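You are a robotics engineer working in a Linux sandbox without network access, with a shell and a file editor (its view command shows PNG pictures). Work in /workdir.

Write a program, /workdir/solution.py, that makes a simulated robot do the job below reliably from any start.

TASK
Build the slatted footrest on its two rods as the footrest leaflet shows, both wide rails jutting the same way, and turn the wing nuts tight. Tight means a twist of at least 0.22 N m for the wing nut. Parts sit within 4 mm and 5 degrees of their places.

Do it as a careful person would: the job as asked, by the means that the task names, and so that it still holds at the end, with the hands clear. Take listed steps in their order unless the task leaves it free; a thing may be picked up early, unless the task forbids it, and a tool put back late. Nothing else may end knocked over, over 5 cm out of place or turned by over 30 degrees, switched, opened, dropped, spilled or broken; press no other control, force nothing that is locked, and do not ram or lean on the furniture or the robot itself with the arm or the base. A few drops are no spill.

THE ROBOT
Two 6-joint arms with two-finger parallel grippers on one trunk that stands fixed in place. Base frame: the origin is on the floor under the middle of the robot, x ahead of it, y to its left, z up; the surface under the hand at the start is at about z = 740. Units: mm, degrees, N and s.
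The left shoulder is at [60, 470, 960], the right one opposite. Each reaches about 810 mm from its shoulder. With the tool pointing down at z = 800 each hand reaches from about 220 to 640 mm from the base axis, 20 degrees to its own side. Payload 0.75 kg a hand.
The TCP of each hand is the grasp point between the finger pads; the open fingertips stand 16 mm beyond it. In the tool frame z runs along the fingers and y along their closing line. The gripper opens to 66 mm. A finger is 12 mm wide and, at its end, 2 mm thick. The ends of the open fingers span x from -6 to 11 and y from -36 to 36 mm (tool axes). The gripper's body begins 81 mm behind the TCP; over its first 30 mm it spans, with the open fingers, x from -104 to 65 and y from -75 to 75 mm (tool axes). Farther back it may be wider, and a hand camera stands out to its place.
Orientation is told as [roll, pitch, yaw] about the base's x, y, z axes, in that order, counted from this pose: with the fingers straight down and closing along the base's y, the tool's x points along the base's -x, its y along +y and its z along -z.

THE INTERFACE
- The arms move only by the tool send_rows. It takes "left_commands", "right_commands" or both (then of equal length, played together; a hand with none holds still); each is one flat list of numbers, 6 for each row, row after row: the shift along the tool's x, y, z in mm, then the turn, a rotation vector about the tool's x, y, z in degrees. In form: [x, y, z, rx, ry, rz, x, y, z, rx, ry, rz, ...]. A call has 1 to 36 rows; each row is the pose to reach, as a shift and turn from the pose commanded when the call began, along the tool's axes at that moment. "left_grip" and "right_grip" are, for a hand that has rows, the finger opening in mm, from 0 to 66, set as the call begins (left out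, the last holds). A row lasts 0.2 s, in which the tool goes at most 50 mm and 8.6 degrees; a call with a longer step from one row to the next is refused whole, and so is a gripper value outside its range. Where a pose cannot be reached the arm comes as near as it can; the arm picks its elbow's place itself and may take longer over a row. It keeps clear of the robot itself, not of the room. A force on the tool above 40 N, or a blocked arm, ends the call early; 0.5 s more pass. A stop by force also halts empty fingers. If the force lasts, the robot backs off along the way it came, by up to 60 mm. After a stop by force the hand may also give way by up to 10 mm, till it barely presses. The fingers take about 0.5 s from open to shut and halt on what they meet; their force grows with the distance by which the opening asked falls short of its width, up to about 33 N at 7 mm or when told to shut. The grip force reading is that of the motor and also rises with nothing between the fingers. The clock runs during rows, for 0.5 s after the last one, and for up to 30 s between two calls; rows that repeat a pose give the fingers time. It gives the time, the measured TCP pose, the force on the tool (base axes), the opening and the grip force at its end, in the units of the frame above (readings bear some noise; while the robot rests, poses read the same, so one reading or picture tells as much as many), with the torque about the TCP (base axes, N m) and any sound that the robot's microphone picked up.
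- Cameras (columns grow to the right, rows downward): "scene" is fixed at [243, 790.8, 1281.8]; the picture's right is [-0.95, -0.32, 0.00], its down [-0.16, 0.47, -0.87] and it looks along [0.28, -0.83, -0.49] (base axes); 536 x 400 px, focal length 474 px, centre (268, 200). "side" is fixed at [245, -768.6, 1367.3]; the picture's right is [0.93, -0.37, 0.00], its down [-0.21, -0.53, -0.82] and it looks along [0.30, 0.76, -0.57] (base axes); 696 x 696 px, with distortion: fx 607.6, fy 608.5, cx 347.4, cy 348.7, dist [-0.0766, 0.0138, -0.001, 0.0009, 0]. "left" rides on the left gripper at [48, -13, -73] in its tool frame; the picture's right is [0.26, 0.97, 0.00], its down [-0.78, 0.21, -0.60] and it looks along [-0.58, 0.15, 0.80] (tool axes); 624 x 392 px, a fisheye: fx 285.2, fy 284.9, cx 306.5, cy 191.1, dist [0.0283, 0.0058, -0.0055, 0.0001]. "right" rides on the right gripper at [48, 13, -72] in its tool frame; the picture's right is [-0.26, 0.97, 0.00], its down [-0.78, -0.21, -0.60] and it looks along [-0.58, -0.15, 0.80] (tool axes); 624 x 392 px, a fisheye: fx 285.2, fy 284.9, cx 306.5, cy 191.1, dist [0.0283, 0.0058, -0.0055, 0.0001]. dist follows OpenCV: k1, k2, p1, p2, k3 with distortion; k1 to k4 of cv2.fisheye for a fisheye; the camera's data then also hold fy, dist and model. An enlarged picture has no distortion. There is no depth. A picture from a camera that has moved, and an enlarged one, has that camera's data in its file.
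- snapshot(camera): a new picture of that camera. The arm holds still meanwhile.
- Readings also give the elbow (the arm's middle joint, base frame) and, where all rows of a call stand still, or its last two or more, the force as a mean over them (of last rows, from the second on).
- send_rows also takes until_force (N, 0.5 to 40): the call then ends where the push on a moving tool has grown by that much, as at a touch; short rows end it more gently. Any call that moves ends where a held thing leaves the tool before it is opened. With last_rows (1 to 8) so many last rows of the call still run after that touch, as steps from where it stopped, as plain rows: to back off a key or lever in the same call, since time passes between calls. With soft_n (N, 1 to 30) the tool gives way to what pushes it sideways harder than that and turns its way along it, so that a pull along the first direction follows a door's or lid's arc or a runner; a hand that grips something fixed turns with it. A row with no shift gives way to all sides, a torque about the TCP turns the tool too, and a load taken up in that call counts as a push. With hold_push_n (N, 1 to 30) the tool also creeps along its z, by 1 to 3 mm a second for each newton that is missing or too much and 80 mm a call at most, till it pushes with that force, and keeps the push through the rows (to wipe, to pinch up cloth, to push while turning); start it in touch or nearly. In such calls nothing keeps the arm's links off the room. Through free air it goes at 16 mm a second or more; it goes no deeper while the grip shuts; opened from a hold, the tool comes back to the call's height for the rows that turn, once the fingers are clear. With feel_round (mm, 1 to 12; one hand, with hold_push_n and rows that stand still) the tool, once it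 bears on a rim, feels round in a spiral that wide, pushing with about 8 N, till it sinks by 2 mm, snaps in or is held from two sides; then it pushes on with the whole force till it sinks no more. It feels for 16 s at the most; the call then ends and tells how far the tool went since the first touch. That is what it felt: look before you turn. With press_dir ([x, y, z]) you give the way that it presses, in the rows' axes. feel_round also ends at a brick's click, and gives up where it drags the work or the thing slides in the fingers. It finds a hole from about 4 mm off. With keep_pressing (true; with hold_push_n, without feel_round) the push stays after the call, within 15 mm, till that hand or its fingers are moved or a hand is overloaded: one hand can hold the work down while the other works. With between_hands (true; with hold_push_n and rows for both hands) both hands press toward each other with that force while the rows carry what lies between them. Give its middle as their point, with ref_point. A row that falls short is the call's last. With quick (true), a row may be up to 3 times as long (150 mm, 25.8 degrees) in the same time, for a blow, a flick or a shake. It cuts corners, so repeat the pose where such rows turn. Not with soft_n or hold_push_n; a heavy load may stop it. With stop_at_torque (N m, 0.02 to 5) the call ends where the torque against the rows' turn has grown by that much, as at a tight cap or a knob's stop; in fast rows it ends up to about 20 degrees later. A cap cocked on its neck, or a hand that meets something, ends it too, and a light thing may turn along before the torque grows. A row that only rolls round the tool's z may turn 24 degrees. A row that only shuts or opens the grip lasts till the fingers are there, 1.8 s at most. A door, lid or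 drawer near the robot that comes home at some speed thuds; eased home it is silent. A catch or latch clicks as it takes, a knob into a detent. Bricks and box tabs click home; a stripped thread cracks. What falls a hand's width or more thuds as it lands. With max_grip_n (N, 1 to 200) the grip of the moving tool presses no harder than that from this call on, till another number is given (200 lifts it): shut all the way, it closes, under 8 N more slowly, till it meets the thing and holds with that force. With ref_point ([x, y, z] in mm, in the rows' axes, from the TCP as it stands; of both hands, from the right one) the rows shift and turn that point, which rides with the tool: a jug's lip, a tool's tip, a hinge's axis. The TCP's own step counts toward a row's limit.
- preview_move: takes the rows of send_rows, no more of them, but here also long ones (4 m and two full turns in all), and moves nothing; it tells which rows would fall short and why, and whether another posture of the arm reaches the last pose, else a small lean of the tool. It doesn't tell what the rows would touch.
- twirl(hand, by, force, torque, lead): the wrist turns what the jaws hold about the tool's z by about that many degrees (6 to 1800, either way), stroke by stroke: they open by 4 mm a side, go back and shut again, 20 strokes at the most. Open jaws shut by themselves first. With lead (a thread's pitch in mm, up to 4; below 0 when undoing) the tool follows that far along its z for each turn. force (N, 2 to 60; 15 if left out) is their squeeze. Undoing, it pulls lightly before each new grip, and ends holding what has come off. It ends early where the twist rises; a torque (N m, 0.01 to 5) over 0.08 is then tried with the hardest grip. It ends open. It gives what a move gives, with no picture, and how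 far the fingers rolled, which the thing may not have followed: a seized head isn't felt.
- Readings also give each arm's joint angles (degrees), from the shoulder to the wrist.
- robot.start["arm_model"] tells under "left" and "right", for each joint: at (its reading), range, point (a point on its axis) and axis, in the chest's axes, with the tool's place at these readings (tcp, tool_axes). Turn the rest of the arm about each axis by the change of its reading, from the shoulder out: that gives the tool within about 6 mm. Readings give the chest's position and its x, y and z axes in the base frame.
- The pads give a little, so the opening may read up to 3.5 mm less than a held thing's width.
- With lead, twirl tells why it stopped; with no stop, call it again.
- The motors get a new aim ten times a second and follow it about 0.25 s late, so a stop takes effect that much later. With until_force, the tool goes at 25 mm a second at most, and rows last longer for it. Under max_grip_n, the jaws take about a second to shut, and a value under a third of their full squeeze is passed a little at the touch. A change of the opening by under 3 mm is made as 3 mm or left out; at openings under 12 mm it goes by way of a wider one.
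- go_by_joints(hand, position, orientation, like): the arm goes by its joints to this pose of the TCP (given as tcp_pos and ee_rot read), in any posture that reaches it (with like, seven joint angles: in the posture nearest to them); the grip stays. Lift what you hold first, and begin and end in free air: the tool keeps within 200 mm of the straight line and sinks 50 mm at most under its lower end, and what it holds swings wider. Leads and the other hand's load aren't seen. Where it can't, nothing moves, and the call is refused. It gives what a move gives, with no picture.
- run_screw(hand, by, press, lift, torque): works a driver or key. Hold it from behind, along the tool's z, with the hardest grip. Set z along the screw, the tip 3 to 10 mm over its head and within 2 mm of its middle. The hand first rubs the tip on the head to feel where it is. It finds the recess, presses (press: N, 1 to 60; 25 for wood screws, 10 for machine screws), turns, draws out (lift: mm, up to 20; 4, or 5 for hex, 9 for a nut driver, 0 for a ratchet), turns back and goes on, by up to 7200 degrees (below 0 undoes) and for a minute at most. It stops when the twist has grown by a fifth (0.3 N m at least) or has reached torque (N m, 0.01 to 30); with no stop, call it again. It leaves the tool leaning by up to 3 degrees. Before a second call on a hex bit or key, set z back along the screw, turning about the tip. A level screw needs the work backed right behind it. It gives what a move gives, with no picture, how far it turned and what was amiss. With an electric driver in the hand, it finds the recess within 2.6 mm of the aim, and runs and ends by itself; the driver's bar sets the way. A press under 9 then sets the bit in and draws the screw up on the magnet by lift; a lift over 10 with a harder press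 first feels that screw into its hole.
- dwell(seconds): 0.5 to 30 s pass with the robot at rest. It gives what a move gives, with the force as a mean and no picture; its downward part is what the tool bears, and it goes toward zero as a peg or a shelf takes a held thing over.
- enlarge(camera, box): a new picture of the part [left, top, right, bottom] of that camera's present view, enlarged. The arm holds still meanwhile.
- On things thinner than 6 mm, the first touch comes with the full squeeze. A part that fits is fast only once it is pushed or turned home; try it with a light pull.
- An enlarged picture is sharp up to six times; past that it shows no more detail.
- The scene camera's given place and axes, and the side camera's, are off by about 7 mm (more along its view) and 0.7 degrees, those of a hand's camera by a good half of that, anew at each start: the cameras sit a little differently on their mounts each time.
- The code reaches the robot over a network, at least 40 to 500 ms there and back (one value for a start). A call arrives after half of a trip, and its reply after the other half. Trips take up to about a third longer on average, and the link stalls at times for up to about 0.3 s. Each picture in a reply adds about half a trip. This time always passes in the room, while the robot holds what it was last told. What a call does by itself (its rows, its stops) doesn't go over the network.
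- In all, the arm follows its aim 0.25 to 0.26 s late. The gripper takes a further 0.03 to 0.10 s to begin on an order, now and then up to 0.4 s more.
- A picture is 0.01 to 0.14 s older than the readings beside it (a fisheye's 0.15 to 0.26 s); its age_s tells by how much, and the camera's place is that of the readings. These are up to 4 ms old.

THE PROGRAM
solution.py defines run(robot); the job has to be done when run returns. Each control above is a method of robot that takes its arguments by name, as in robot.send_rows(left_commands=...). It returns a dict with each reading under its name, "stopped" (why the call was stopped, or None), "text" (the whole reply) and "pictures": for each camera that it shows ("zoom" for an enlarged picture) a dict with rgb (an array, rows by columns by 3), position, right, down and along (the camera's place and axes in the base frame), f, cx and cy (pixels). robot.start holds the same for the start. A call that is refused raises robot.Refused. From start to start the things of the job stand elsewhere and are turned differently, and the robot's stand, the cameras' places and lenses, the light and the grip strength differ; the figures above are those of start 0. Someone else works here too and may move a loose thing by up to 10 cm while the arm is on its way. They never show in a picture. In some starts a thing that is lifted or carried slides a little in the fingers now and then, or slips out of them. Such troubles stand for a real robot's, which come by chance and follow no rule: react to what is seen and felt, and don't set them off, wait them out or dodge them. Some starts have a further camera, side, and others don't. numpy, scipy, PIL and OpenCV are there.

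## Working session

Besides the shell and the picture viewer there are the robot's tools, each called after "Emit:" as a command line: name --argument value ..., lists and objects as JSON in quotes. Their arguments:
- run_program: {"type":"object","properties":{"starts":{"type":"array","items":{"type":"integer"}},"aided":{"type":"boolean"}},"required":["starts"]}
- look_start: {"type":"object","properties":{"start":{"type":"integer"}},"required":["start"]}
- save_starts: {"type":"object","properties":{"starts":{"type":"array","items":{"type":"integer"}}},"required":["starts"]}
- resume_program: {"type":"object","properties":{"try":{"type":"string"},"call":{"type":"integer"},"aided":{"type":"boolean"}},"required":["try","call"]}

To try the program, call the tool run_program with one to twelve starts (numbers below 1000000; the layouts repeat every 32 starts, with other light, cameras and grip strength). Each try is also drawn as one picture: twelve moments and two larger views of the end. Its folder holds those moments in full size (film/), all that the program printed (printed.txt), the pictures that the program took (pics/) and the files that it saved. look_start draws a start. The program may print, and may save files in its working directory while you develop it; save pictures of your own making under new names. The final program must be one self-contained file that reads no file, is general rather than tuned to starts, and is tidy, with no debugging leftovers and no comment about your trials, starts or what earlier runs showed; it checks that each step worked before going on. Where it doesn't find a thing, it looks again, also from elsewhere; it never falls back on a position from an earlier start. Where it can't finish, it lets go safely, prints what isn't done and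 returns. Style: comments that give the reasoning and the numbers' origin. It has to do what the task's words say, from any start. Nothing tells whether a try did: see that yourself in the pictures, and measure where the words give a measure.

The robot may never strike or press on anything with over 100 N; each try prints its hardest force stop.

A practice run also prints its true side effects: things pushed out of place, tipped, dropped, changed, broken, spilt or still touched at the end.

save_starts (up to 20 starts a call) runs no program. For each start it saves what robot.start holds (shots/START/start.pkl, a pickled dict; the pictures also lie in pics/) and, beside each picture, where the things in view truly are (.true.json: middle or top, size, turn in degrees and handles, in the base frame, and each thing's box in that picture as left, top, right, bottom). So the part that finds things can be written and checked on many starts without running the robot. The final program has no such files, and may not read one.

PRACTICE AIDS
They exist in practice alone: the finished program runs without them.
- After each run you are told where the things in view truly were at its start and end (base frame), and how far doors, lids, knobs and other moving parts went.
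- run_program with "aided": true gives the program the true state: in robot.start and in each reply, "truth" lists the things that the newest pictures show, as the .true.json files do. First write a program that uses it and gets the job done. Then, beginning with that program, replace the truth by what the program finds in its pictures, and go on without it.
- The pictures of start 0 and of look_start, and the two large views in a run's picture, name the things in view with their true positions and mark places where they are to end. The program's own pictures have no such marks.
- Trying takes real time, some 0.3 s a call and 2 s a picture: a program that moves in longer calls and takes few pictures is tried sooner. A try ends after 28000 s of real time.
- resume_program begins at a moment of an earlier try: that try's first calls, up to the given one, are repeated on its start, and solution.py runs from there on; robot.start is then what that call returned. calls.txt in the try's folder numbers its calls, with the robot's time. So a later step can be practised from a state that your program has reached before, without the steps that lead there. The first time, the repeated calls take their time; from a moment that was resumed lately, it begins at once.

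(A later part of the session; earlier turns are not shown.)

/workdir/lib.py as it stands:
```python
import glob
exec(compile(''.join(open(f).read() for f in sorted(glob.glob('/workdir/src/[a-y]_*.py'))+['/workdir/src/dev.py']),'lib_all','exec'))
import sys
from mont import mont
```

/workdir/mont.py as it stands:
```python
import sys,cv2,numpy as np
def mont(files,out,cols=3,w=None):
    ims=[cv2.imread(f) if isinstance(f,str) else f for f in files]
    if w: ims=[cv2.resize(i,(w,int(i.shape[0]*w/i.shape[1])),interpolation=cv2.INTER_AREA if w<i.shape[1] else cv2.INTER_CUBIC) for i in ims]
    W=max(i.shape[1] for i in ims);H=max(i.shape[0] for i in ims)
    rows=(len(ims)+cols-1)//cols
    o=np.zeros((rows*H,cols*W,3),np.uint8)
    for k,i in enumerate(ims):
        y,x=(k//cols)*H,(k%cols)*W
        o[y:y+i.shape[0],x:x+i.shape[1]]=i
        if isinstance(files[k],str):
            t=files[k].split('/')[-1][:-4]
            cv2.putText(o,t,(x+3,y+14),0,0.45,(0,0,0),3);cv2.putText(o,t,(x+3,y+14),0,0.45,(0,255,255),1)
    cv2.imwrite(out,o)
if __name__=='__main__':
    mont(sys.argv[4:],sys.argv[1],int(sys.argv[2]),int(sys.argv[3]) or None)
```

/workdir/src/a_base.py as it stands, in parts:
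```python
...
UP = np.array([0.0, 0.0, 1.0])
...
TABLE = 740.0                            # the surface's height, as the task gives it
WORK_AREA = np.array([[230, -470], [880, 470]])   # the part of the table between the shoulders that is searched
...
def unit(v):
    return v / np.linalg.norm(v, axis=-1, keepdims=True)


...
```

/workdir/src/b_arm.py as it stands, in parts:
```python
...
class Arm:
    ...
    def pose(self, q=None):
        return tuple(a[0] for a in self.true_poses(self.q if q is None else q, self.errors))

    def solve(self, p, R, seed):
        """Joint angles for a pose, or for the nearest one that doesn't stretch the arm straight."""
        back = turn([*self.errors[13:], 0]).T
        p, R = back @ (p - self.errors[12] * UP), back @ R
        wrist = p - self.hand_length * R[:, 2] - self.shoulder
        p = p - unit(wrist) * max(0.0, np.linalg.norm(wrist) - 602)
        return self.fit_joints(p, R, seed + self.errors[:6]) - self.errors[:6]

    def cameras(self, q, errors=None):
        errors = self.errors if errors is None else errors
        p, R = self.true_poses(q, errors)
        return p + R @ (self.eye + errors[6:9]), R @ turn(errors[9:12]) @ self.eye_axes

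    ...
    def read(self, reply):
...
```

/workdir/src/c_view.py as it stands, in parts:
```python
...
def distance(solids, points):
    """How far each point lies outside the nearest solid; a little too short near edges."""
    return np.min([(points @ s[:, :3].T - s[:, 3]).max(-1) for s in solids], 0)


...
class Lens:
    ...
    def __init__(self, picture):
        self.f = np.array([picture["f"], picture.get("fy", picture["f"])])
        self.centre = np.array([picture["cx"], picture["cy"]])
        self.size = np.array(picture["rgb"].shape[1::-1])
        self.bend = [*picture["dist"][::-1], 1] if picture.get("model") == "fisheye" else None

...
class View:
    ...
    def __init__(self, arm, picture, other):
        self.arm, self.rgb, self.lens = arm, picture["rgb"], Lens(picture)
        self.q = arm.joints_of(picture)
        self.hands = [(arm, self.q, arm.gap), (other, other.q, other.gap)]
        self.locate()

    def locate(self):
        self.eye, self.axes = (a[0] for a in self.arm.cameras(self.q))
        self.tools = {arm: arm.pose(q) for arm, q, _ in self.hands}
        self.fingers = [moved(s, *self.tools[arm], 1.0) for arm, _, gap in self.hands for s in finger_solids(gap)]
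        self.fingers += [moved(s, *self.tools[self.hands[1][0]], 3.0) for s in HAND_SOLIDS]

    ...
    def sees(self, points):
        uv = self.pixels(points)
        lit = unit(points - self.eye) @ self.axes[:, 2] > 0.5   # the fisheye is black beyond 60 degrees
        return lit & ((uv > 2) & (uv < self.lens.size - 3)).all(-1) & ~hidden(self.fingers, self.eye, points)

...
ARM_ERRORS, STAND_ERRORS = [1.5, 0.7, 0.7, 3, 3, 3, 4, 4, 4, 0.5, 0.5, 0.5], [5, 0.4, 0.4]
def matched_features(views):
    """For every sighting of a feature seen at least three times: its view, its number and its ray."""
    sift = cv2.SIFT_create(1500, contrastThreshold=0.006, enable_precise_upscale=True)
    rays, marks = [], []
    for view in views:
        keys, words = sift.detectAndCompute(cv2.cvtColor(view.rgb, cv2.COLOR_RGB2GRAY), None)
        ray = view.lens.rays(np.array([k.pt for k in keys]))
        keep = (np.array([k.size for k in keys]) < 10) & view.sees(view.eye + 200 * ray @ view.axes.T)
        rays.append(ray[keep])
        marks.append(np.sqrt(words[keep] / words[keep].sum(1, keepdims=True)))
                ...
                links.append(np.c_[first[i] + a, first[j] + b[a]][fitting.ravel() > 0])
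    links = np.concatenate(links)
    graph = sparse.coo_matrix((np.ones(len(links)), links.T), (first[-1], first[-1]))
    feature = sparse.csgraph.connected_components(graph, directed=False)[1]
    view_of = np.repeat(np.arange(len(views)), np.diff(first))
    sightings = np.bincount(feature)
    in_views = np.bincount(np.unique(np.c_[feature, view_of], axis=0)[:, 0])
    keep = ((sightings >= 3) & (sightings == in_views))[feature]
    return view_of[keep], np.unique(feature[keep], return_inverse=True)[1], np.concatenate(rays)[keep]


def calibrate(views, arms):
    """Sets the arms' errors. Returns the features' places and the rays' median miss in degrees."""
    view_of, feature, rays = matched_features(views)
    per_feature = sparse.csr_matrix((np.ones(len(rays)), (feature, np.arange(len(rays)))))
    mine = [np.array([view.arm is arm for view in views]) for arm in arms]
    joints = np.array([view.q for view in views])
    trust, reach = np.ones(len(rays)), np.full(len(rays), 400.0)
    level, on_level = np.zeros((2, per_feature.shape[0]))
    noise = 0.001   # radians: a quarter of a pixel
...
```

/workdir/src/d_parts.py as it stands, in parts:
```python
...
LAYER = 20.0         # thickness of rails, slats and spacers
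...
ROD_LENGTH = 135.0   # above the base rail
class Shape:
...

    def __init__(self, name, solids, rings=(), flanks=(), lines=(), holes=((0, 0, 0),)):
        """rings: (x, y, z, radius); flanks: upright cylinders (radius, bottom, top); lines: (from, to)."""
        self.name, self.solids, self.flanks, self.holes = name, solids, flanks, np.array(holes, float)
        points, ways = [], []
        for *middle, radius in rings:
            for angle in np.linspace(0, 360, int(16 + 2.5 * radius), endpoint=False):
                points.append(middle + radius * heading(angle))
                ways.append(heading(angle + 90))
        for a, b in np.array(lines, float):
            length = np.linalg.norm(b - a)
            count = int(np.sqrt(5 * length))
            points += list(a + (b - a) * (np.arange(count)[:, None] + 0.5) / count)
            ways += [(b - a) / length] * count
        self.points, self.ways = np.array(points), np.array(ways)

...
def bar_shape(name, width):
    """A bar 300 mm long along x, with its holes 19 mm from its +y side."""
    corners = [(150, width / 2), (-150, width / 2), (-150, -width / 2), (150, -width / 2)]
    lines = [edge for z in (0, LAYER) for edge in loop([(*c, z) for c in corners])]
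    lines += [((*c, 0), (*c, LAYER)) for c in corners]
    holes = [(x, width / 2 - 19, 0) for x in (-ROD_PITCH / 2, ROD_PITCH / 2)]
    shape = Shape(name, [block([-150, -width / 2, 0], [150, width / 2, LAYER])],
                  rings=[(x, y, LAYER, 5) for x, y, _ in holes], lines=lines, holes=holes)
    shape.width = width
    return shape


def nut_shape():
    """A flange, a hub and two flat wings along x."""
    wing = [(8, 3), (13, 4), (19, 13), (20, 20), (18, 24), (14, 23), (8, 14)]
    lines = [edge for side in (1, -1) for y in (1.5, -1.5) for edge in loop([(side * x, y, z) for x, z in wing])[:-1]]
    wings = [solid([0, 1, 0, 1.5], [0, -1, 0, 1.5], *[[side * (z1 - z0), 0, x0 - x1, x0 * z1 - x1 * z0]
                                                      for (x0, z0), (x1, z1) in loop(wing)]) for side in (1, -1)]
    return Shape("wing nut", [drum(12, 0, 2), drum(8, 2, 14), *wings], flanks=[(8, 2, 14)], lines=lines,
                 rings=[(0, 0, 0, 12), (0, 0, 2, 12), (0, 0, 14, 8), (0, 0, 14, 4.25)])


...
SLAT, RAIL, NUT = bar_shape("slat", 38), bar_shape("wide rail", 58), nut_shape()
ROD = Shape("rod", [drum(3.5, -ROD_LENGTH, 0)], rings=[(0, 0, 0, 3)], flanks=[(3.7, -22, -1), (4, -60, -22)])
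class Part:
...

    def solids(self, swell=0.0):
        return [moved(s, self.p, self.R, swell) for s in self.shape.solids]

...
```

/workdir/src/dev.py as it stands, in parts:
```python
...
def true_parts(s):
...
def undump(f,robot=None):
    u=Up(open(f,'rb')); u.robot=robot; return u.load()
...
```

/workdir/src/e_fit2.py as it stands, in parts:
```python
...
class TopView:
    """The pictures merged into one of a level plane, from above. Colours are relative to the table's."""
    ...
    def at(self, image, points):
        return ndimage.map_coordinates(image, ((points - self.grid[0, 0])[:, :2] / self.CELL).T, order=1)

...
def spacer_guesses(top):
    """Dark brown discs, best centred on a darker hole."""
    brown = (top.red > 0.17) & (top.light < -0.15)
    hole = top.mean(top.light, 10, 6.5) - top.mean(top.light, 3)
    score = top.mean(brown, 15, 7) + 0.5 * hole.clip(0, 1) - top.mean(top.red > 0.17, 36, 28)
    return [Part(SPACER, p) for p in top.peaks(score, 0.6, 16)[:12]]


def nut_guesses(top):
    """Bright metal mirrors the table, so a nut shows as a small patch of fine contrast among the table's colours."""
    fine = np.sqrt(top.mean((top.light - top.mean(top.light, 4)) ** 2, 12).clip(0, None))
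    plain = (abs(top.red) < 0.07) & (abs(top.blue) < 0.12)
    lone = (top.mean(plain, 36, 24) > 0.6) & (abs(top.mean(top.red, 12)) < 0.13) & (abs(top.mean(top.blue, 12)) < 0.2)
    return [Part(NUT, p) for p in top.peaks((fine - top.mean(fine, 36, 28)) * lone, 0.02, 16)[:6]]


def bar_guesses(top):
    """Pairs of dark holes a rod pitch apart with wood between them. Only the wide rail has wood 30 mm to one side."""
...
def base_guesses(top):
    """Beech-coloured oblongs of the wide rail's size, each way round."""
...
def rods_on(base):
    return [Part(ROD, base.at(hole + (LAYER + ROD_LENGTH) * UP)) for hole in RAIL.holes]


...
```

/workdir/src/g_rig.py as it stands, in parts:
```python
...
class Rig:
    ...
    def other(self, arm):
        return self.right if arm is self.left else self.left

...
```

View /workdir/start0/pics/000_scene.png

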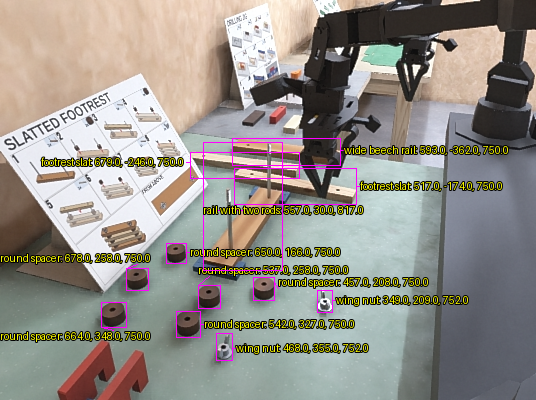

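View /workdir/start0/pics/000_side.png

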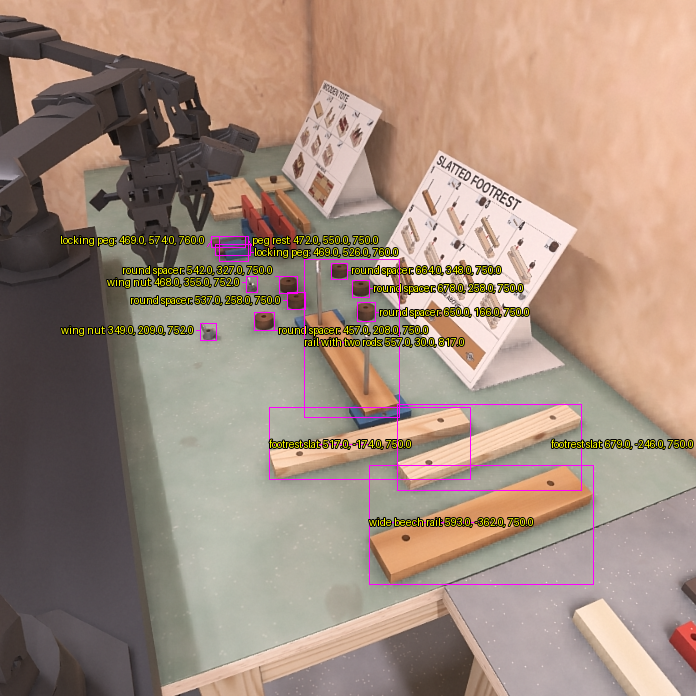

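```bash
cd /workdir && head -12 runs/017_start0/calls.txt; tail -3 runs/017_start0/calls.txt; cat t_plan.py; python3 -c "
from lib import *
m,views,cloud,close,res=undump('runs/017_start0/data.pkl')
print(m.left.hand_length,m.left.limits,m.left.shoulder,m.right.shoulder, m.left.errors)
print(cloud[cloud[:,2]>770].min(0),cloud.max(0))
"; cat shots/0/pics/*scene.true.json | head -60
```

```text
1 1.0 s go_by_joints
2 2.1 s go_by_joints
3 4.5 s send_rows
4 5.0 s snapshot
5 5.6 s snapshot
6 7.8 s send_rows
7 8.4 s snapshot
8 9.0 s snapshot
9 11.3 s send_rows
10 11.8 s snapshot
11 12.4 s snapshot
12 14.5 s send_rows
85 232.0 s send_rows
86 235.7 s send_rows
87 239.0 s send_rows
from lib import *
import geo
def parts_of(s):
    out=[]
    for t in geo.truth(s):
        sh={'round spacer':SPACER,'wing nut':NUT,'footrest slat':SLAT,'wide beech rail':RAIL}.get(t['name'])
        if sh: out.append(Part(sh,t['centre'][:2]+[740],t['yaw']+(180 if sh is RAIL else 0)))
    return out
if __name__=='__main__':
  for st in range(32):
    s=pickle.load(open(f'shots/{st}/start.pkl','rb')); L,R=Arm(s,'left'),Arm(s,'right')
    P=parts_of(st); fixed=[Part(RAIL,[557,30,740],90),Part(ROD,[547,140,895]),Part(ROD,[547,-80,895])]
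    leaf=np.array([[740+(z-740)*.4,y,z] for y in range(-60,251,20) for z in range(740,1010,20)])
    for p in P:
        obs=np.concatenate([q.outline() for q in P+fixed if q is not p]+[leaf]); a=L if p.shape in(SPACER,NUT) else R
        gap={'spacer':52,'wing nut':32,'slat':52,'wide rail':66}[p.shape.name]
        t=time.time(); g,c=best_grip(a,grip_choices(a,p,{'spacer':30,'wing nut':6}.get(p.shape.name,22)),gap,obs)
        if c>14:
            if g is None: print(st,p.shape.name,p.p,'NONE'); continue
            z=g[1][:,2]; print(st,p.shape.name,p.p,'cost %.0f room %.1f az %.0f lean %.0f tilt %.0f t %.1f'%(c,clearance(a,[g],gap,obs),azimuth_of(z),np.degrees(np.arccos(-z[2])),np.degrees(np.arcsin(g[1][2,1])),time.time()-t),g[0])
199.82647472244508 [[-175.  175.]
 [-104.   70.]
 [   2.  178.]
 [-175.  175.]
 [-105.  126.]
 [-175.  175.]] [ 60.  469.9 959.9] [  60.  -470.1  959.9] [ 0.15  0.13 -0.49 -0.43 -0.59 -2.07 -0.32 -1.46 -5.2  -0.23 -0.61  0.22]
[734.69 -99.41 770.05] [857.78 698.45 983.02]
{"time_s": 0.0, "things": [{"name": "round spacer", "centre": [457.0, 208.0, 750.0], "size": [36.0, 36.0, 20.0], "yaw": 80.0, "tilt": 0, "foot_top_z": [740.0, 760.0], "box": [253, 277, 274, 300]}, {"name": "round spacer", "centre": [542.0, 327.0, 750.0], "size": [36.0, 36.0, 20.0], "yaw": 96.0, "tilt": 0, "foot_top_z": [740.0, 760.0], "box": [176, 311, 200, 337]}, {"name": "footrest slat", "centre": [517.0, -174.0, 750.0], "size": [300.0, 38.0, 20.0], "yaw": 177.0, "tilt": 0, "foot_top_z": [740.0, 760.0], "box": [234, 168, 356, 204]}, {"name": "round spacer", "centre": [650.0, 166.0, 750.0], "size": [36.0, 36.0, 20.0], "yaw": 105.0, "tilt": 0, "foot_top_z": [740.0, 760.0], "box": [166, 243, 186, 263]}, {"name": "round spacer", "centre": [537.0, 258.0, 750.0], "size": [36.0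, 36.0, 20.0], "yaw": 115.0, "tilt": 0, "foot_top_z": [740.0, 760.0], "box": [198, 285, 220, 308]}, {"name": "footrest slat", "centre": [679.0, -246.0, 750.0], "size": [300.0, 38.0, 20.0], "yaw": -177.0, "tilt": 0, "foot_top_z": [740.0, 760.0], "box": [190, 152, 299, 178]}, {"name": "round spacer", "centre": [678.0, 258.0, 750.0], "size": [36.0, 36.0, 20.0], "yaw": 101.0, "tilt": 0, "foot_top_z": [740.0, 760.0], "box": [126, 268, 148, 290]}, {"name": "round spacer", "centre": [664.0, 348.0, 750.0], "size": [36.0, 36.0, 20.0], "yaw": 115.0, "tilt": 0, "foot_top_z": [740.0, 760.0], "box": [101, 302, 126, 327]}, {"name": "wide beech rail", "centre": [593.0, -362.0, 750.0], "size": [300.0, 58.0, 20.0], "yaw": -178.0, "tilt": 0, "foot_top_z": [740.0, 760.0], "box": [232, 138, 340, 165]}, {"name": "wing nut", "centre": [349.0, 209.0, 752.0], "size": [40.0, 24.0, 24.0], "yaw": 120.0, "tilt": 0, "foot_top_z": [740.0, 764.0], "box": [317, 290, 332, 312]}, {"name": "wing nut", "centre": [468.0, 355.0, 752.0], "size": [40.0, 24.0, 24.0], "yaw": 92.0, "tilt": 0, "foot_top_z": [740.0, 764.0], "box": [216, 333, 232, 360]}, {"name": "rail with two rods", "centre": [557.0, 30.0, 817.0], "size": [300.0, 58.0, 155.0], "yaw": -90.0, "tilt": 0, "foot_top_z": [740.0, 895.0], "box": [203, 142, 282, 270]}, {"name": "locking peg", "centre": [469.0, 526.0, 760.0], "size": [18.0, 18.0, 80.0], "yaw": 90.0, "tilt": 90, "foot_top_z": [750.0, 770.0]}, {"name": "peg rest", "centre": [472.0, 550.0, 750.0], "size": [80.0, 50.0, 21.0], "yaw": -90.0, "tilt": 0, "foot_top_z": [740.0, 761.0]}, {"name": "locking peg", "centre": [469.0, 574.0, 760.0], "size": [18.0, 18.0, 80.0], "yaw": 90.0, "tilt": 90, "foot_top_z": [750.0, 770.0]}]}
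```

```bash
cd /workdir && python3 - <<'EOF'
import re
s=open('src/c_view.py').read()
a=s.index('def calibrate(views, arms):')
new='''def calibrate(views, arms, sightings, tolerances):
    """Sets the arms' errors so that the rays meet. Returns the features' places and the rays' median miss in degrees.

    sightings: for each ray its view, its feature, its direction, and the feature's height (NaN where unknown).
    Rays that miss by more than the tolerance (mrad) are weighed down, more strictly at each step."""
    view_of, feature, rays, heights = sightings
    per_feature = sparse.csr_matrix((np.ones(len(rays)), (feature, np.arange(len(rays)))))
    level = per_feature @ np.nan_to_num(heights) / np.bincount(feature)
    on_level = (level > 0) / 0.3   # known heights hold to about 0.3 mm
    mine = [np.array([view.arm is arm for view in views]) for arm in arms]
    joints = np.array([view.q for view in views])
    trust, reach = np.ones(len(rays)), np.full(len(rays), 400.0)
    sizes = np.array([*ARM_ERRORS, *ARM_ERRORS, *STAND_ERRORS])
    noise = 0.001   # radians: a quarter of a pixel

    def errors_of(x):
        return np.r_[(x * sizes)[:12], (x * sizes)[24:]], (x * sizes)[12:]

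    def meet(x):
        eyes, axes = np.zeros((len(views), 3)), np.zeros((len(views), 3, 3))
        for arm, own, errors in zip(arms, mine, errors_of(x)):
            eyes[own], axes[own] = arm.cameras(joints[own], errors)
        eyes, ways = eyes[view_of], np.einsum("nij,nj->ni", axes[view_of], rays)
        A = (np.eye(3) - ways[:, :, None] * ways[:, None]) * (trust / reach / noise)[:, None, None] ** 2
        N = (per_feature @ A.reshape(-1, 9)).reshape(-1, 3, 3) + 1e-9 * np.eye(3)
        b = per_feature @ np.einsum("nij,nj->ni", A, eyes)
        sharpness = np.linalg.det(N)
        N[:, 2, 2] += on_level ** 2
        b[:, 2] += on_level ** 2 * level
        points = np.linalg.solve(N, b[..., None])[..., 0]
        return points, points[feature] - eyes, ways, sharpness

    def misses(x):
        points, sight, ways, _ = meet(x)
        return np.r_[((unit(sight) - ways) * trust[:, None] / noise).ravel(), on_level * (points[:, 2] - level), x]

    x = np.r_[arms[0].errors[:12], arms[1].errors] / sizes
    for tolerance in tolerances:
        for _ in range(3):
            points, sight, ways, sharpness = meet(x)
            miss = np.linalg.norm(unit(sight) - ways, axis=1)
            reach[:] = np.linalg.norm(sight, axis=1).clip(100, None)
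            trust[:] = 1 / np.hypot(1, miss / noise / tolerance)
        x = least_squares(misses, x, max_nfev=3).x
    for arm, errors in zip(arms, errors_of(x)):
        arm.errors = errors
    for view in views:
        view.locate()
    sure = (per_feature @ (miss < 3 * noise) >= 4) & (sharpness > 1)
    return points[sure], np.degrees(np.median(miss))
'''
s=s[:a]+new
s=s.replace('''    """For every sighting of a feature seen at least three times: its view, its number and its ray."""''','''    """The sightings of all specks and printed marks that show in at least three pictures."""''')
s=s.replace('''    return view_of[keep], np.unique(feature[keep], return_inverse=True)[1], np.concatenate(rays)[keep]
''','''    return (view_of[keep], np.unique(feature[keep], return_inverse=True)[1], np.concatenate(rays)[keep],
            np.full(keep.sum(), np.nan))
''')
open('src/c_view.py','w').write(s)
s=open('src/e_fit2.py').read()
s+='''

def find_base(views):
    """The base rail and its rods, the left one first."""
    best, best_support = None, 0.55   # true rods score over 0.75, chance edges under 0.4
    for guess in base_guesses(TopView(views, TABLE + LAYER, WORK_AREA)):
        base = locate(guess, views, 5)[0]
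        rods, supports = zip(*(locate(rod, views, 4) for rod in rods_on(base)))
        if min(supports) > best_support:
            best, best_support = (base, sorted(rods, key=lambda rod: -rod.p[1])), min(supports)
    return best


def find_loose(views, base):
    """The parts that lie on the table. Where two fits overlap, the better one counts."""
    top = TopView(views, TABLE + LAYER, WORK_AREA)
    guesses = spacer_guesses(top) + bar_guesses(top) + nut_guesses(TopView(views, TABLE + 12, WORK_AREA))
    fits = [locate(guess, views, 5) for guess in guesses]
    parts = []
    for part, support in sorted(fits, key=lambda fit: -fit[1]):
        taken = [s for other in [base, *parts] for s in other.solids()]
        if support > part.shape.least_support and distance(taken, part.at(5 * UP)) > 5:
            parts.append(part)
    return parts


def with_landmarks(sightings, views, parts):
    """Adds the parts' holes and the rods' tips. They cover the work area, and their heights are known."""
    rows = list(zip(*sightings))
    feature = sightings[1].max() + 1
    for part in parts:
        covers = [s for other in parts if other is not part for s in other.solids()]
        height = TABLE + (LAYER + ROD_LENGTH if part.shape is ROD else LAYER if part.shape is not NUT else 12)
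        for hole in part.shape.holes:
            pivot = hole + (height - TABLE) * UP * (part.shape is not ROD)
            fits = [(number, Fit(view, part, [3, 3, 2, 0, 0, 0.5], pivot, 50, covers))
                    for number, view in enumerate(views) if view.sees(part.at([pivot]))[0]]
            seen = [(number, feature, unit(fit.point - fit.view.eye) @ fit.view.axes, height)
                    for number, fit in fits if fit.support > part.shape.least_support]
            if len(seen) >= 3:
                rows, feature = rows + seen, feature + 1
    return [np.array(column) for column in zip(*rows)]
'''
open('src/e_fit2.py','w').write(s)
s=open('src/d_parts.py').read()
s=s.replace('''    def __init__(self, name, solids, rings=(), flanks=(), lines=(), holes=((0, 0, 0),)):
        """rings: (x, y, z, radius); flanks: upright cylinders (radius, bottom, top); lines: (from, to)."""
        self.name, self.solids, self.flanks, self.holes = name, solids, flanks, np.array(holes, float)
''','''    def __init__(self, name, solids, rings=(), flanks=(), lines=(), holes=((0, 0, 0),), least_support=0.6):
        """rings: (x, y, z, radius); flanks: upright cylinders (radius, bottom, top); lines: (from, to).

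        least_support is the share of its edges that must show in a picture for the part to count as seen."""
        self.name, self.solids, self.flanks, self.holes = name, solids, flanks, np.array(holes, float)
        self.least_support = least_support
''')
s=s.replace('''(0, 0, 14, 8), (0, 0, 14, 4.25)])''','''(0, 0, 14, 8), (0, 0, 14, 4.25)], least_support=0.5)''')
s=s.replace('''lines=lines, holes=holes)
''','''lines=lines, holes=holes, least_support=0.65)
''')
s=s.replace('''    def solids(self, swell=0.0):''','''    def carried(self, p, R):
        """The part, known in a hand's frame, where it is when that hand has this pose."""
        part = copy.copy(self)
        part.p, part.R = p + R @ self.p, R @ self.R
        return part

    def seen_from(self, p, R):
        """The part in the frame of a hand that has this pose."""
        return self.carried(-R.T @ p, R.T)

    def solids(self, swell=0.0):''')
open('src/d_parts.py','w').write(s)
EOF
cat > t7.py <<'EOF'
from lib import *
for f in sorted(glob.glob('runs/017*/data.pkl')):
    m,views,cloud,close,res=undump(f); st=int(f.split('start')[1].split('/')[0]); P=true_parts(st); t=time.time()
    for a in m.arms: a.errors=np.zeros(15)
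    for v in views: v.locate()
    S=matched_features(views); cloud,miss=calibrate(views,m.arms,S,(80,40,20,10,5,3,2,2)); print('==',st,len(S[0]),round(miss,3),int(time.time()-t))
    for it in range(2):
        [c[1].locate() for c in close]
        base,rods=find_base(views); loose=find_loose(views,base)
        print(m.left.errors,m.right.errors[:12]); print(len(loose),base.p,base.yaw,[r.p for r in rods],'z',np.array([p.p[2] for p in loose]),int(time.time()-t))
        for p0,v,_ in close:
            p=min((p for p in loose+rods if p.shape is p0.shape),key=lambda p:np.linalg.norm(p.p-p0.p))
            F=Fit(v,p,[4,4,3,0,0,2 if p.shape is NUT else .6]); print('  ',p.shape.name[-4:],(F.part.p-p.p).round(1),end='')
        print()
        if it==0:
            S2=with_landmarks(S,views,[base,*rods,*loose]); cloud,miss=calibrate(views,m.arms,S2,(5,3,2)); print('   landmarks',len(S2[0])-len(S[0]),round(miss,3))
EOF
python3 t7.py
```

```text
== 0 2349 0.046 8
[ 0.14  0.2  -0.48 -0.43 -0.61 -2.43 -0.39 -1.74 -5.11 -0.23 -0.61 -0.13  0.9   0.02  0.18] [ 0.54 -0.09 -0.01 -1.39 -1.19  3.18 -0.66  4.19 -4.36 -0.24 -0.71  0.09]
11 [562.62  30.05 739.67] 89.86661319294157 [array([553.51, 140.87, 893.7 ]), array([553.08, -80.53, 893.04])] z [737.07 738.36 739.1  739.2  739.19 739.   738.55 738.98 737.9  738.69 739.14] 20
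   acer [ 0.6 -0.   0.3]   acer [ 1.1  0.2 -0.1]    nut [0.9 0.2 0.8]    nut [ 0.9 -0.1 -0. ]   rod [0.2 0.5 0.9]   slat [0.4 0.1 0.3]   slat [0.7 0.4 0.5]   rail [0.7 0.4 0.7]   rod [0.3 0.8 0.8]
   landmarks 178 0.046
[ 0.12  0.23 -0.51 -0.42 -0.6  -2.23 -0.33 -1.69 -5.2  -0.24 -0.61  0.06  2.11 -0.13  0.13] [ 0.52 -0.11 -0.   -1.39 -1.21  3.06 -0.65  4.39 -4.18 -0.23 -0.72  0.21]
11 [562.27  32.04 741.02] 89.91347929243736 [array([552.91, 143.16, 894.99]), array([552.53, -78.46, 895.  ])] z [739.33 740.12 739.91 739.77 739.86 739.45 739.66 739.86 739.77 739.71 739.57] 34
   acer [0.6 0.  0.6]   acer [0.8 0.2 0.1]    nut [0.8 0.1 0.8]    nut [ 0.8 -0.1  0.5]   rod [0.1 0.5 1. ]   slat [0.4 0.1 0.6]   slat [0.1 0.6 1.3]   rail [0.6 0.6 1.2]   rod [0.1 0.8 0.9]
== 12 1704 0.053 7
[ 0.19  0.24 -0.12 -3.53  1.83 -4.55 -6.13  2.12 -0.24 -0.06 -0.45  0.22 -0.02 -0.13 -0.04] [ 2.52  0.41 -0.46 -4.04 -2.53 -3.82 -2.4   2.62  0.03  0.46  0.07  0.06]
11 [556.73  41.66 739.86] 90.90547915375214 [array([545.61, 153.19, 894.47]), array([549.06, -69.14, 893.71])] z [738.55 738.77 739.12 738.56 739.35 738.55 739.93 739.18 738.95 739.3  738.48] 20
   acer [ 0.8  0.  -0.6]   acer [ 0.5 -0.5 -0.8]    nut [ 1.1 -0.1 -0. ]    nut [1.1 0.4 1. ]   rod [-0.2  0.3  1.5]   slat [-0.2  0.3  0.3]   slat [0.1 0.5 0.4]   rail [ 1.1  0.7 -0.1]   rod [0.6 0.9 0. ]
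   landmarks 169 0.054
[ 0.17  0.22 -0.04 -3.52  1.67 -4.49 -6.11  2.1   0.14 -0.06 -0.45  0.28  1.39 -0.   -0.02] [ 2.48  0.44 -0.55 -4.02 -2.44 -3.6  -2.31  2.42 -0.3   0.46  0.07 -0.16]
11 [557.61  39.67 740.92] 90.88913234153881 [array([546.49, 151.03, 895.53]), array([549.85, -71.2 , 894.76])] z [739.6  739.84 739.96 739.79 739.76 740.12 740.47 739.99 739.89 739.92 739.43] 35
   acer [0.4 0.1 0.1]   acer [ 0.1 -0.5  0.2]    nut [0.7 0.1 0.5]    nut [0.6 0.5 1.3]   rod [-0.2  0.3  1.5]   slat [-0.2  0.3  0.4]   slat [0.2 0.5 0.5]   rail [1.3 0.6 0. ]   rod [0.5 0.6 0.1]
== 13 2060 0.049 6
[-1.82  0.23  0.35  3.74  1.11  1.65  0.57 -0.67 -0.22 -0.24 -0.08 -0.15  1.19  0.11  0.03] [ 0.95  0.26  0.24 -1.19 -1.35  3.32  2.35 -3.53 -1.14 -0.17 -0.26  0.13]
11 [554.69  31.47 739.06] 90.61238491269404 [array([544.42, 141.4 , 892.8 ]), array([546.81, -77.96, 891.87])] z [736.29 735.14 736.28 738.32 737.89 737.03 738.45 737.46 737.36 740.55 738.47] 19
   acer [ 0.8  0.1 -0.7]   acer [ 0.8  0.5 -0.4]    nut [-0.  -1.1 -0.5]    nut [-0.1 -0.5 -1.5]   rod [-0.3 -0.1  1.3]   slat [1.2 4.9 1. ]   slat [-0.5 -0.3 -1.3]   rail [ 0.2  0.3 -0.8]   rod [0.2 1.1 0.1]
   landmarks 176 0.051
[-1.82  0.22  0.37  3.74  1.13  2.01  0.82 -0.42 -0.04 -0.25 -0.09  0.22  0.44 -0.07 -0.39] [ 0.94  0.3   0.23 -1.2  -1.36  3.31  2.34 -3.5  -1.2  -0.17 -0.27  0.14]
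11 [549.13  33.66 740.92] 90.63722451998943 [array([537.93, 143.86, 894.99]), array([540.4 , -75.52, 894.96])] z [739.48 739.72 739.83 739.74 739.52 739.47 739.54 739.77 739.92 739.53 740.04] 32
   acer [ 0.7  0.1 -0. ]   acer [0.6 0.4 0.3]    nut [ 0.2 -0.6  0.3]    nut [-0.8 -0.5 -0.5]   rod [-0.5  0.2  1.4]   slat [ 1.2 -4.2  1.5]   slat [-0.3 -0.2 -0.4]   rail [ 0.5  0.4 -0.1]   rod [-0.   1.   0.5]
== 26 1648 0.048 6
[ 0.76 -0.14  0.16 -1.5   0.55  1.37 -5.61 -2.33  1.48 -0.05 -0.22  0.02 -0.46 -0.09 -0.09] [ 0.34  0.03 -0.35 -1.7   2.3  -1.71 -3.48  0.58  3.52 -0.06 -0.22  0.04]
11 [551.49  28.78 741.5 ] 89.794557790291 [array([541.82, 140.06, 895.62]), array([541.03, -81.37, 895.54])] z [740.64 741.09 740.62 740.16 739.66 739.55 739.4  740.49 739.48 739.02 739.16] 18
   acer [0.5 0.4 0.6]   acer [0.5 0.4 0. ]    nut [-0.3  0.2  0.3]    nut [-1.2  1.3  0.4]   rod [-0.1  0.2  0.4]   slat [0.8 0.2 0.9]   slat [1.1 0.5 0.9]   rail [1.  0.8 0.6]   rod [0.2 0.5 0.7]
   landmarks 163 0.046
[ 0.73 -0.11  0.12 -1.5   0.57  1.42 -5.58 -2.32  1.39 -0.05 -0.22  0.07  1.42 -0.    0.13] [ 0.35  0.05 -0.35 -1.7   2.28 -1.67 -3.43  0.64  3.6  -0.04 -0.22  0.01]
11 [554.68  27.71 741.12] 89.78671955549818 [array([545.4 , 138.88, 895.51]), array([544.48, -82.57, 894.98])] z [739.63 740.02 739.96 740.05 739.72 739.38 739.77 739.93 739.86 739.4  739.56] 32
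   acer [0.6 0.4 0.6]   acer [0.4 0.3 0.2]    nut [0.5 0.2 0.7]    nut [-1.4  1.6  0.5]   rod [-0.   0.2  0.5]   slat [0.6 0.2 0.6]   slat [0.8 0.5 0.4]   rail [0.7 0.8 0.3]   rod [0.1 0.5 0.9]
== 28 1699 0.05 6
[-0.08 -0.18  0.28  0.69 -2.02 -2.47  4.31  1.28  1.49  0.26 -0.28  0.23  1.65  0.06 -0.43] [-0.14 -0.34  0.26 -0.31 -1.26  5.03  6.34  0.47  1.32 -0.38 -0.44 -0.02]
11 [556.7   25.75 745.63] 89.70842761961237 [array([546.16, 136.69, 900.53]), array([545.17, -83.45, 900.16])] z [744.32 744.72 744.85 744.7  743.83 743.87 743.51 743.78 744.   743.1  742.53] 17
   acer [0.8 0.  2.2]   acer [0.5 0.3 2.3]    nut [0.8 0.1 1.7]    nut [1.7 0.2 1.1]   rod [-0.2  1.1  0.8]   slat [0.8 0.7 1.4]   slat [0.9 0.7 1.9]   rail [1.8 0.8 1.2]   rod [-0.5  0.6  1.1]
   landmarks 186 0.051
[-0.07 -0.14  0.31  0.68 -2.07 -2.65  4.28  1.09  1.56  0.26 -0.28  0.05  0.95  0.17  0.06] [-0.12 -0.26  0.17 -0.31 -1.15  5.22  6.41  0.16  0.98 -0.39 -0.44 -0.23]
11 [562.39  24.24 741.43] 89.76659639041551 [array([553.3 , 135.26, 896.  ]), array([552.16, -85.27, 894.89])] z [739.85 739.48 739.72 739.98 739.64 739.77 739.63 739.8  740.08 739.98 739.92] 31
   acer [ 1.1 -0.   0.7]   acer [1.  0.5 0.9]    nut [ 0.9 -0.3  0.8]    nut [1.4 0.1 0.6]   rod [-0.3  0.9  0.3]   slat [0.3 0.7 0.2]   slat [ 0.5  0.5 -0. ]   rail [ 1.1  0.6 -0.1]   rod [-0.5  0.6  1.1]
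== 4 2122 0.051 7
[-0.25  0.46 -0.2  -0.8   1.61  0.64  1.51 -0.98 -6.42 -0.08  0.18 -0.02  0.1   0.01  0.  ] [ 0.87  0.32 -0.08 -1.04 -1.39 -5.43 -1.48 -0.19  4.99 -0.09 -0.16 -0.15]
11 [555.46  33.76 737.78] 90.48377654797835 [array([545.28, 144.71, 891.71]), array([547.25, -76.3 , 891.47])] z [736.58 736.19 736.26 736.68 736.55 737.01 736.31 737.52 737.14 737.33 736.93] 19
   acer [ 0.7  0.8 -0.5]   acer [ 0.8  0.6 -0.3]    nut [ 0.5 -0.4 -0.2]    nut [ 0.3 -0.   0.2]   rod [0.2 0.7 0.6]   slat [ 1.2 -6.3  0.5]   slat [ 0.1  0.7 -0.5]   rail [0.6 0.3 0. ]   rod [0.2 0.8 1.1]
   landmarks 187 0.05
[-0.29  0.46 -0.16 -0.8   1.56  0.62  1.56 -0.99 -6.44 -0.07  0.18 -0.04  1.34  0.01 -0.26] [ 0.87  0.33 -0.11 -1.03 -1.39 -5.43 -1.44 -0.15  5.01 -0.08 -0.17 -0.15]
11 [552.31  34.06 741.09] 90.46288318009393 [array([541.55, 144.99, 895.19]), array([543.53, -75.94, 894.99])] z [739.97 739.54 739.84 739.7  739.75 739.64 739.83 740.   740.03 740.13 739.3 ] 33
   acer [ 0.6  0.9 -0.1]   acer [0.4 0.6 0.4]    nut [0.2 0.4 0.1]    nut [0.3 0.  1. ]   rod [0.1 0.8 0.7]   slat [ 0.8 -6.5  0.9]   slat [0.2 0.7 0.2]   rail [0.9 0.4 0.6]   rod [-0.1  0.5  1.3]
== 9 2014 0.057 7
[-1.08  0.23 -0.8   1.82  2.93 -0.01  2.07  3.02 -1.58  0.    0.34  0.12  1.22  0.08 -0.02] [ 2.78  0.03  0.   -6.3  -0.46  2.83  0.71 -1.61 -0.07  0.01 -0.15  0.1 ]
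11 [552.69  31.35 743.7 ] 90.57814047784227 [array([542.08, 142.1 , 898.99]), array([543.88, -78.62, 896.67])] z [742.3  743.03 742.43 743.24 740.36 742.25 739.6  743.62 740.55 742.88 742.56] 20
   acer [ 2.4  1.  -0.1]   acer [ 4.   1.4 -0.8]    nut [2.4 0.1 1. ]    nut [ 3.4 -0.9  1.7]   rod [-1.5  0.9  0.7]   slat [0.2 2.1 0.4]   slat [-1.2  0.2  0.2]   rail [0.7 0.3 0.2]   rod [ 0.3  0.7 -0.4]
   landmarks 179 0.061
[-1.07  0.24 -0.62  1.8   2.68 -0.02  2.15  2.71 -0.73 -0.05  0.3   0.12 -0.87 -0.17 -0.11] [ 2.75  0.15 -0.07 -6.3  -0.4   2.82  0.67 -1.71 -0.37 -0.   -0.14  0.1 ]
11 [551.65  34.42 741.2 ] 90.60683427570932 [array([540.78, 145.73, 895.59]), array([542.84, -74.96, 894.79])] z [740.31 739.42 740.05 740.08 739.66 739.84 739.95 739.52 739.75 739.71 739.21] 34
   acer [ 2.1  0.8 -0.8]   acer [ 3.5  1.3 -1.2]    nut [ 1.6 -0.1  0.3]    nut [ 2.9 -0.2  0.7]   rod [-1.4  0.6  0.6]   slat [0.2 2.1 0.2]   slat [-1.2  0.2  0. ]   rail [0.5 0.2 0.1]   rod [ 0.2  0.4 -0.1]
```

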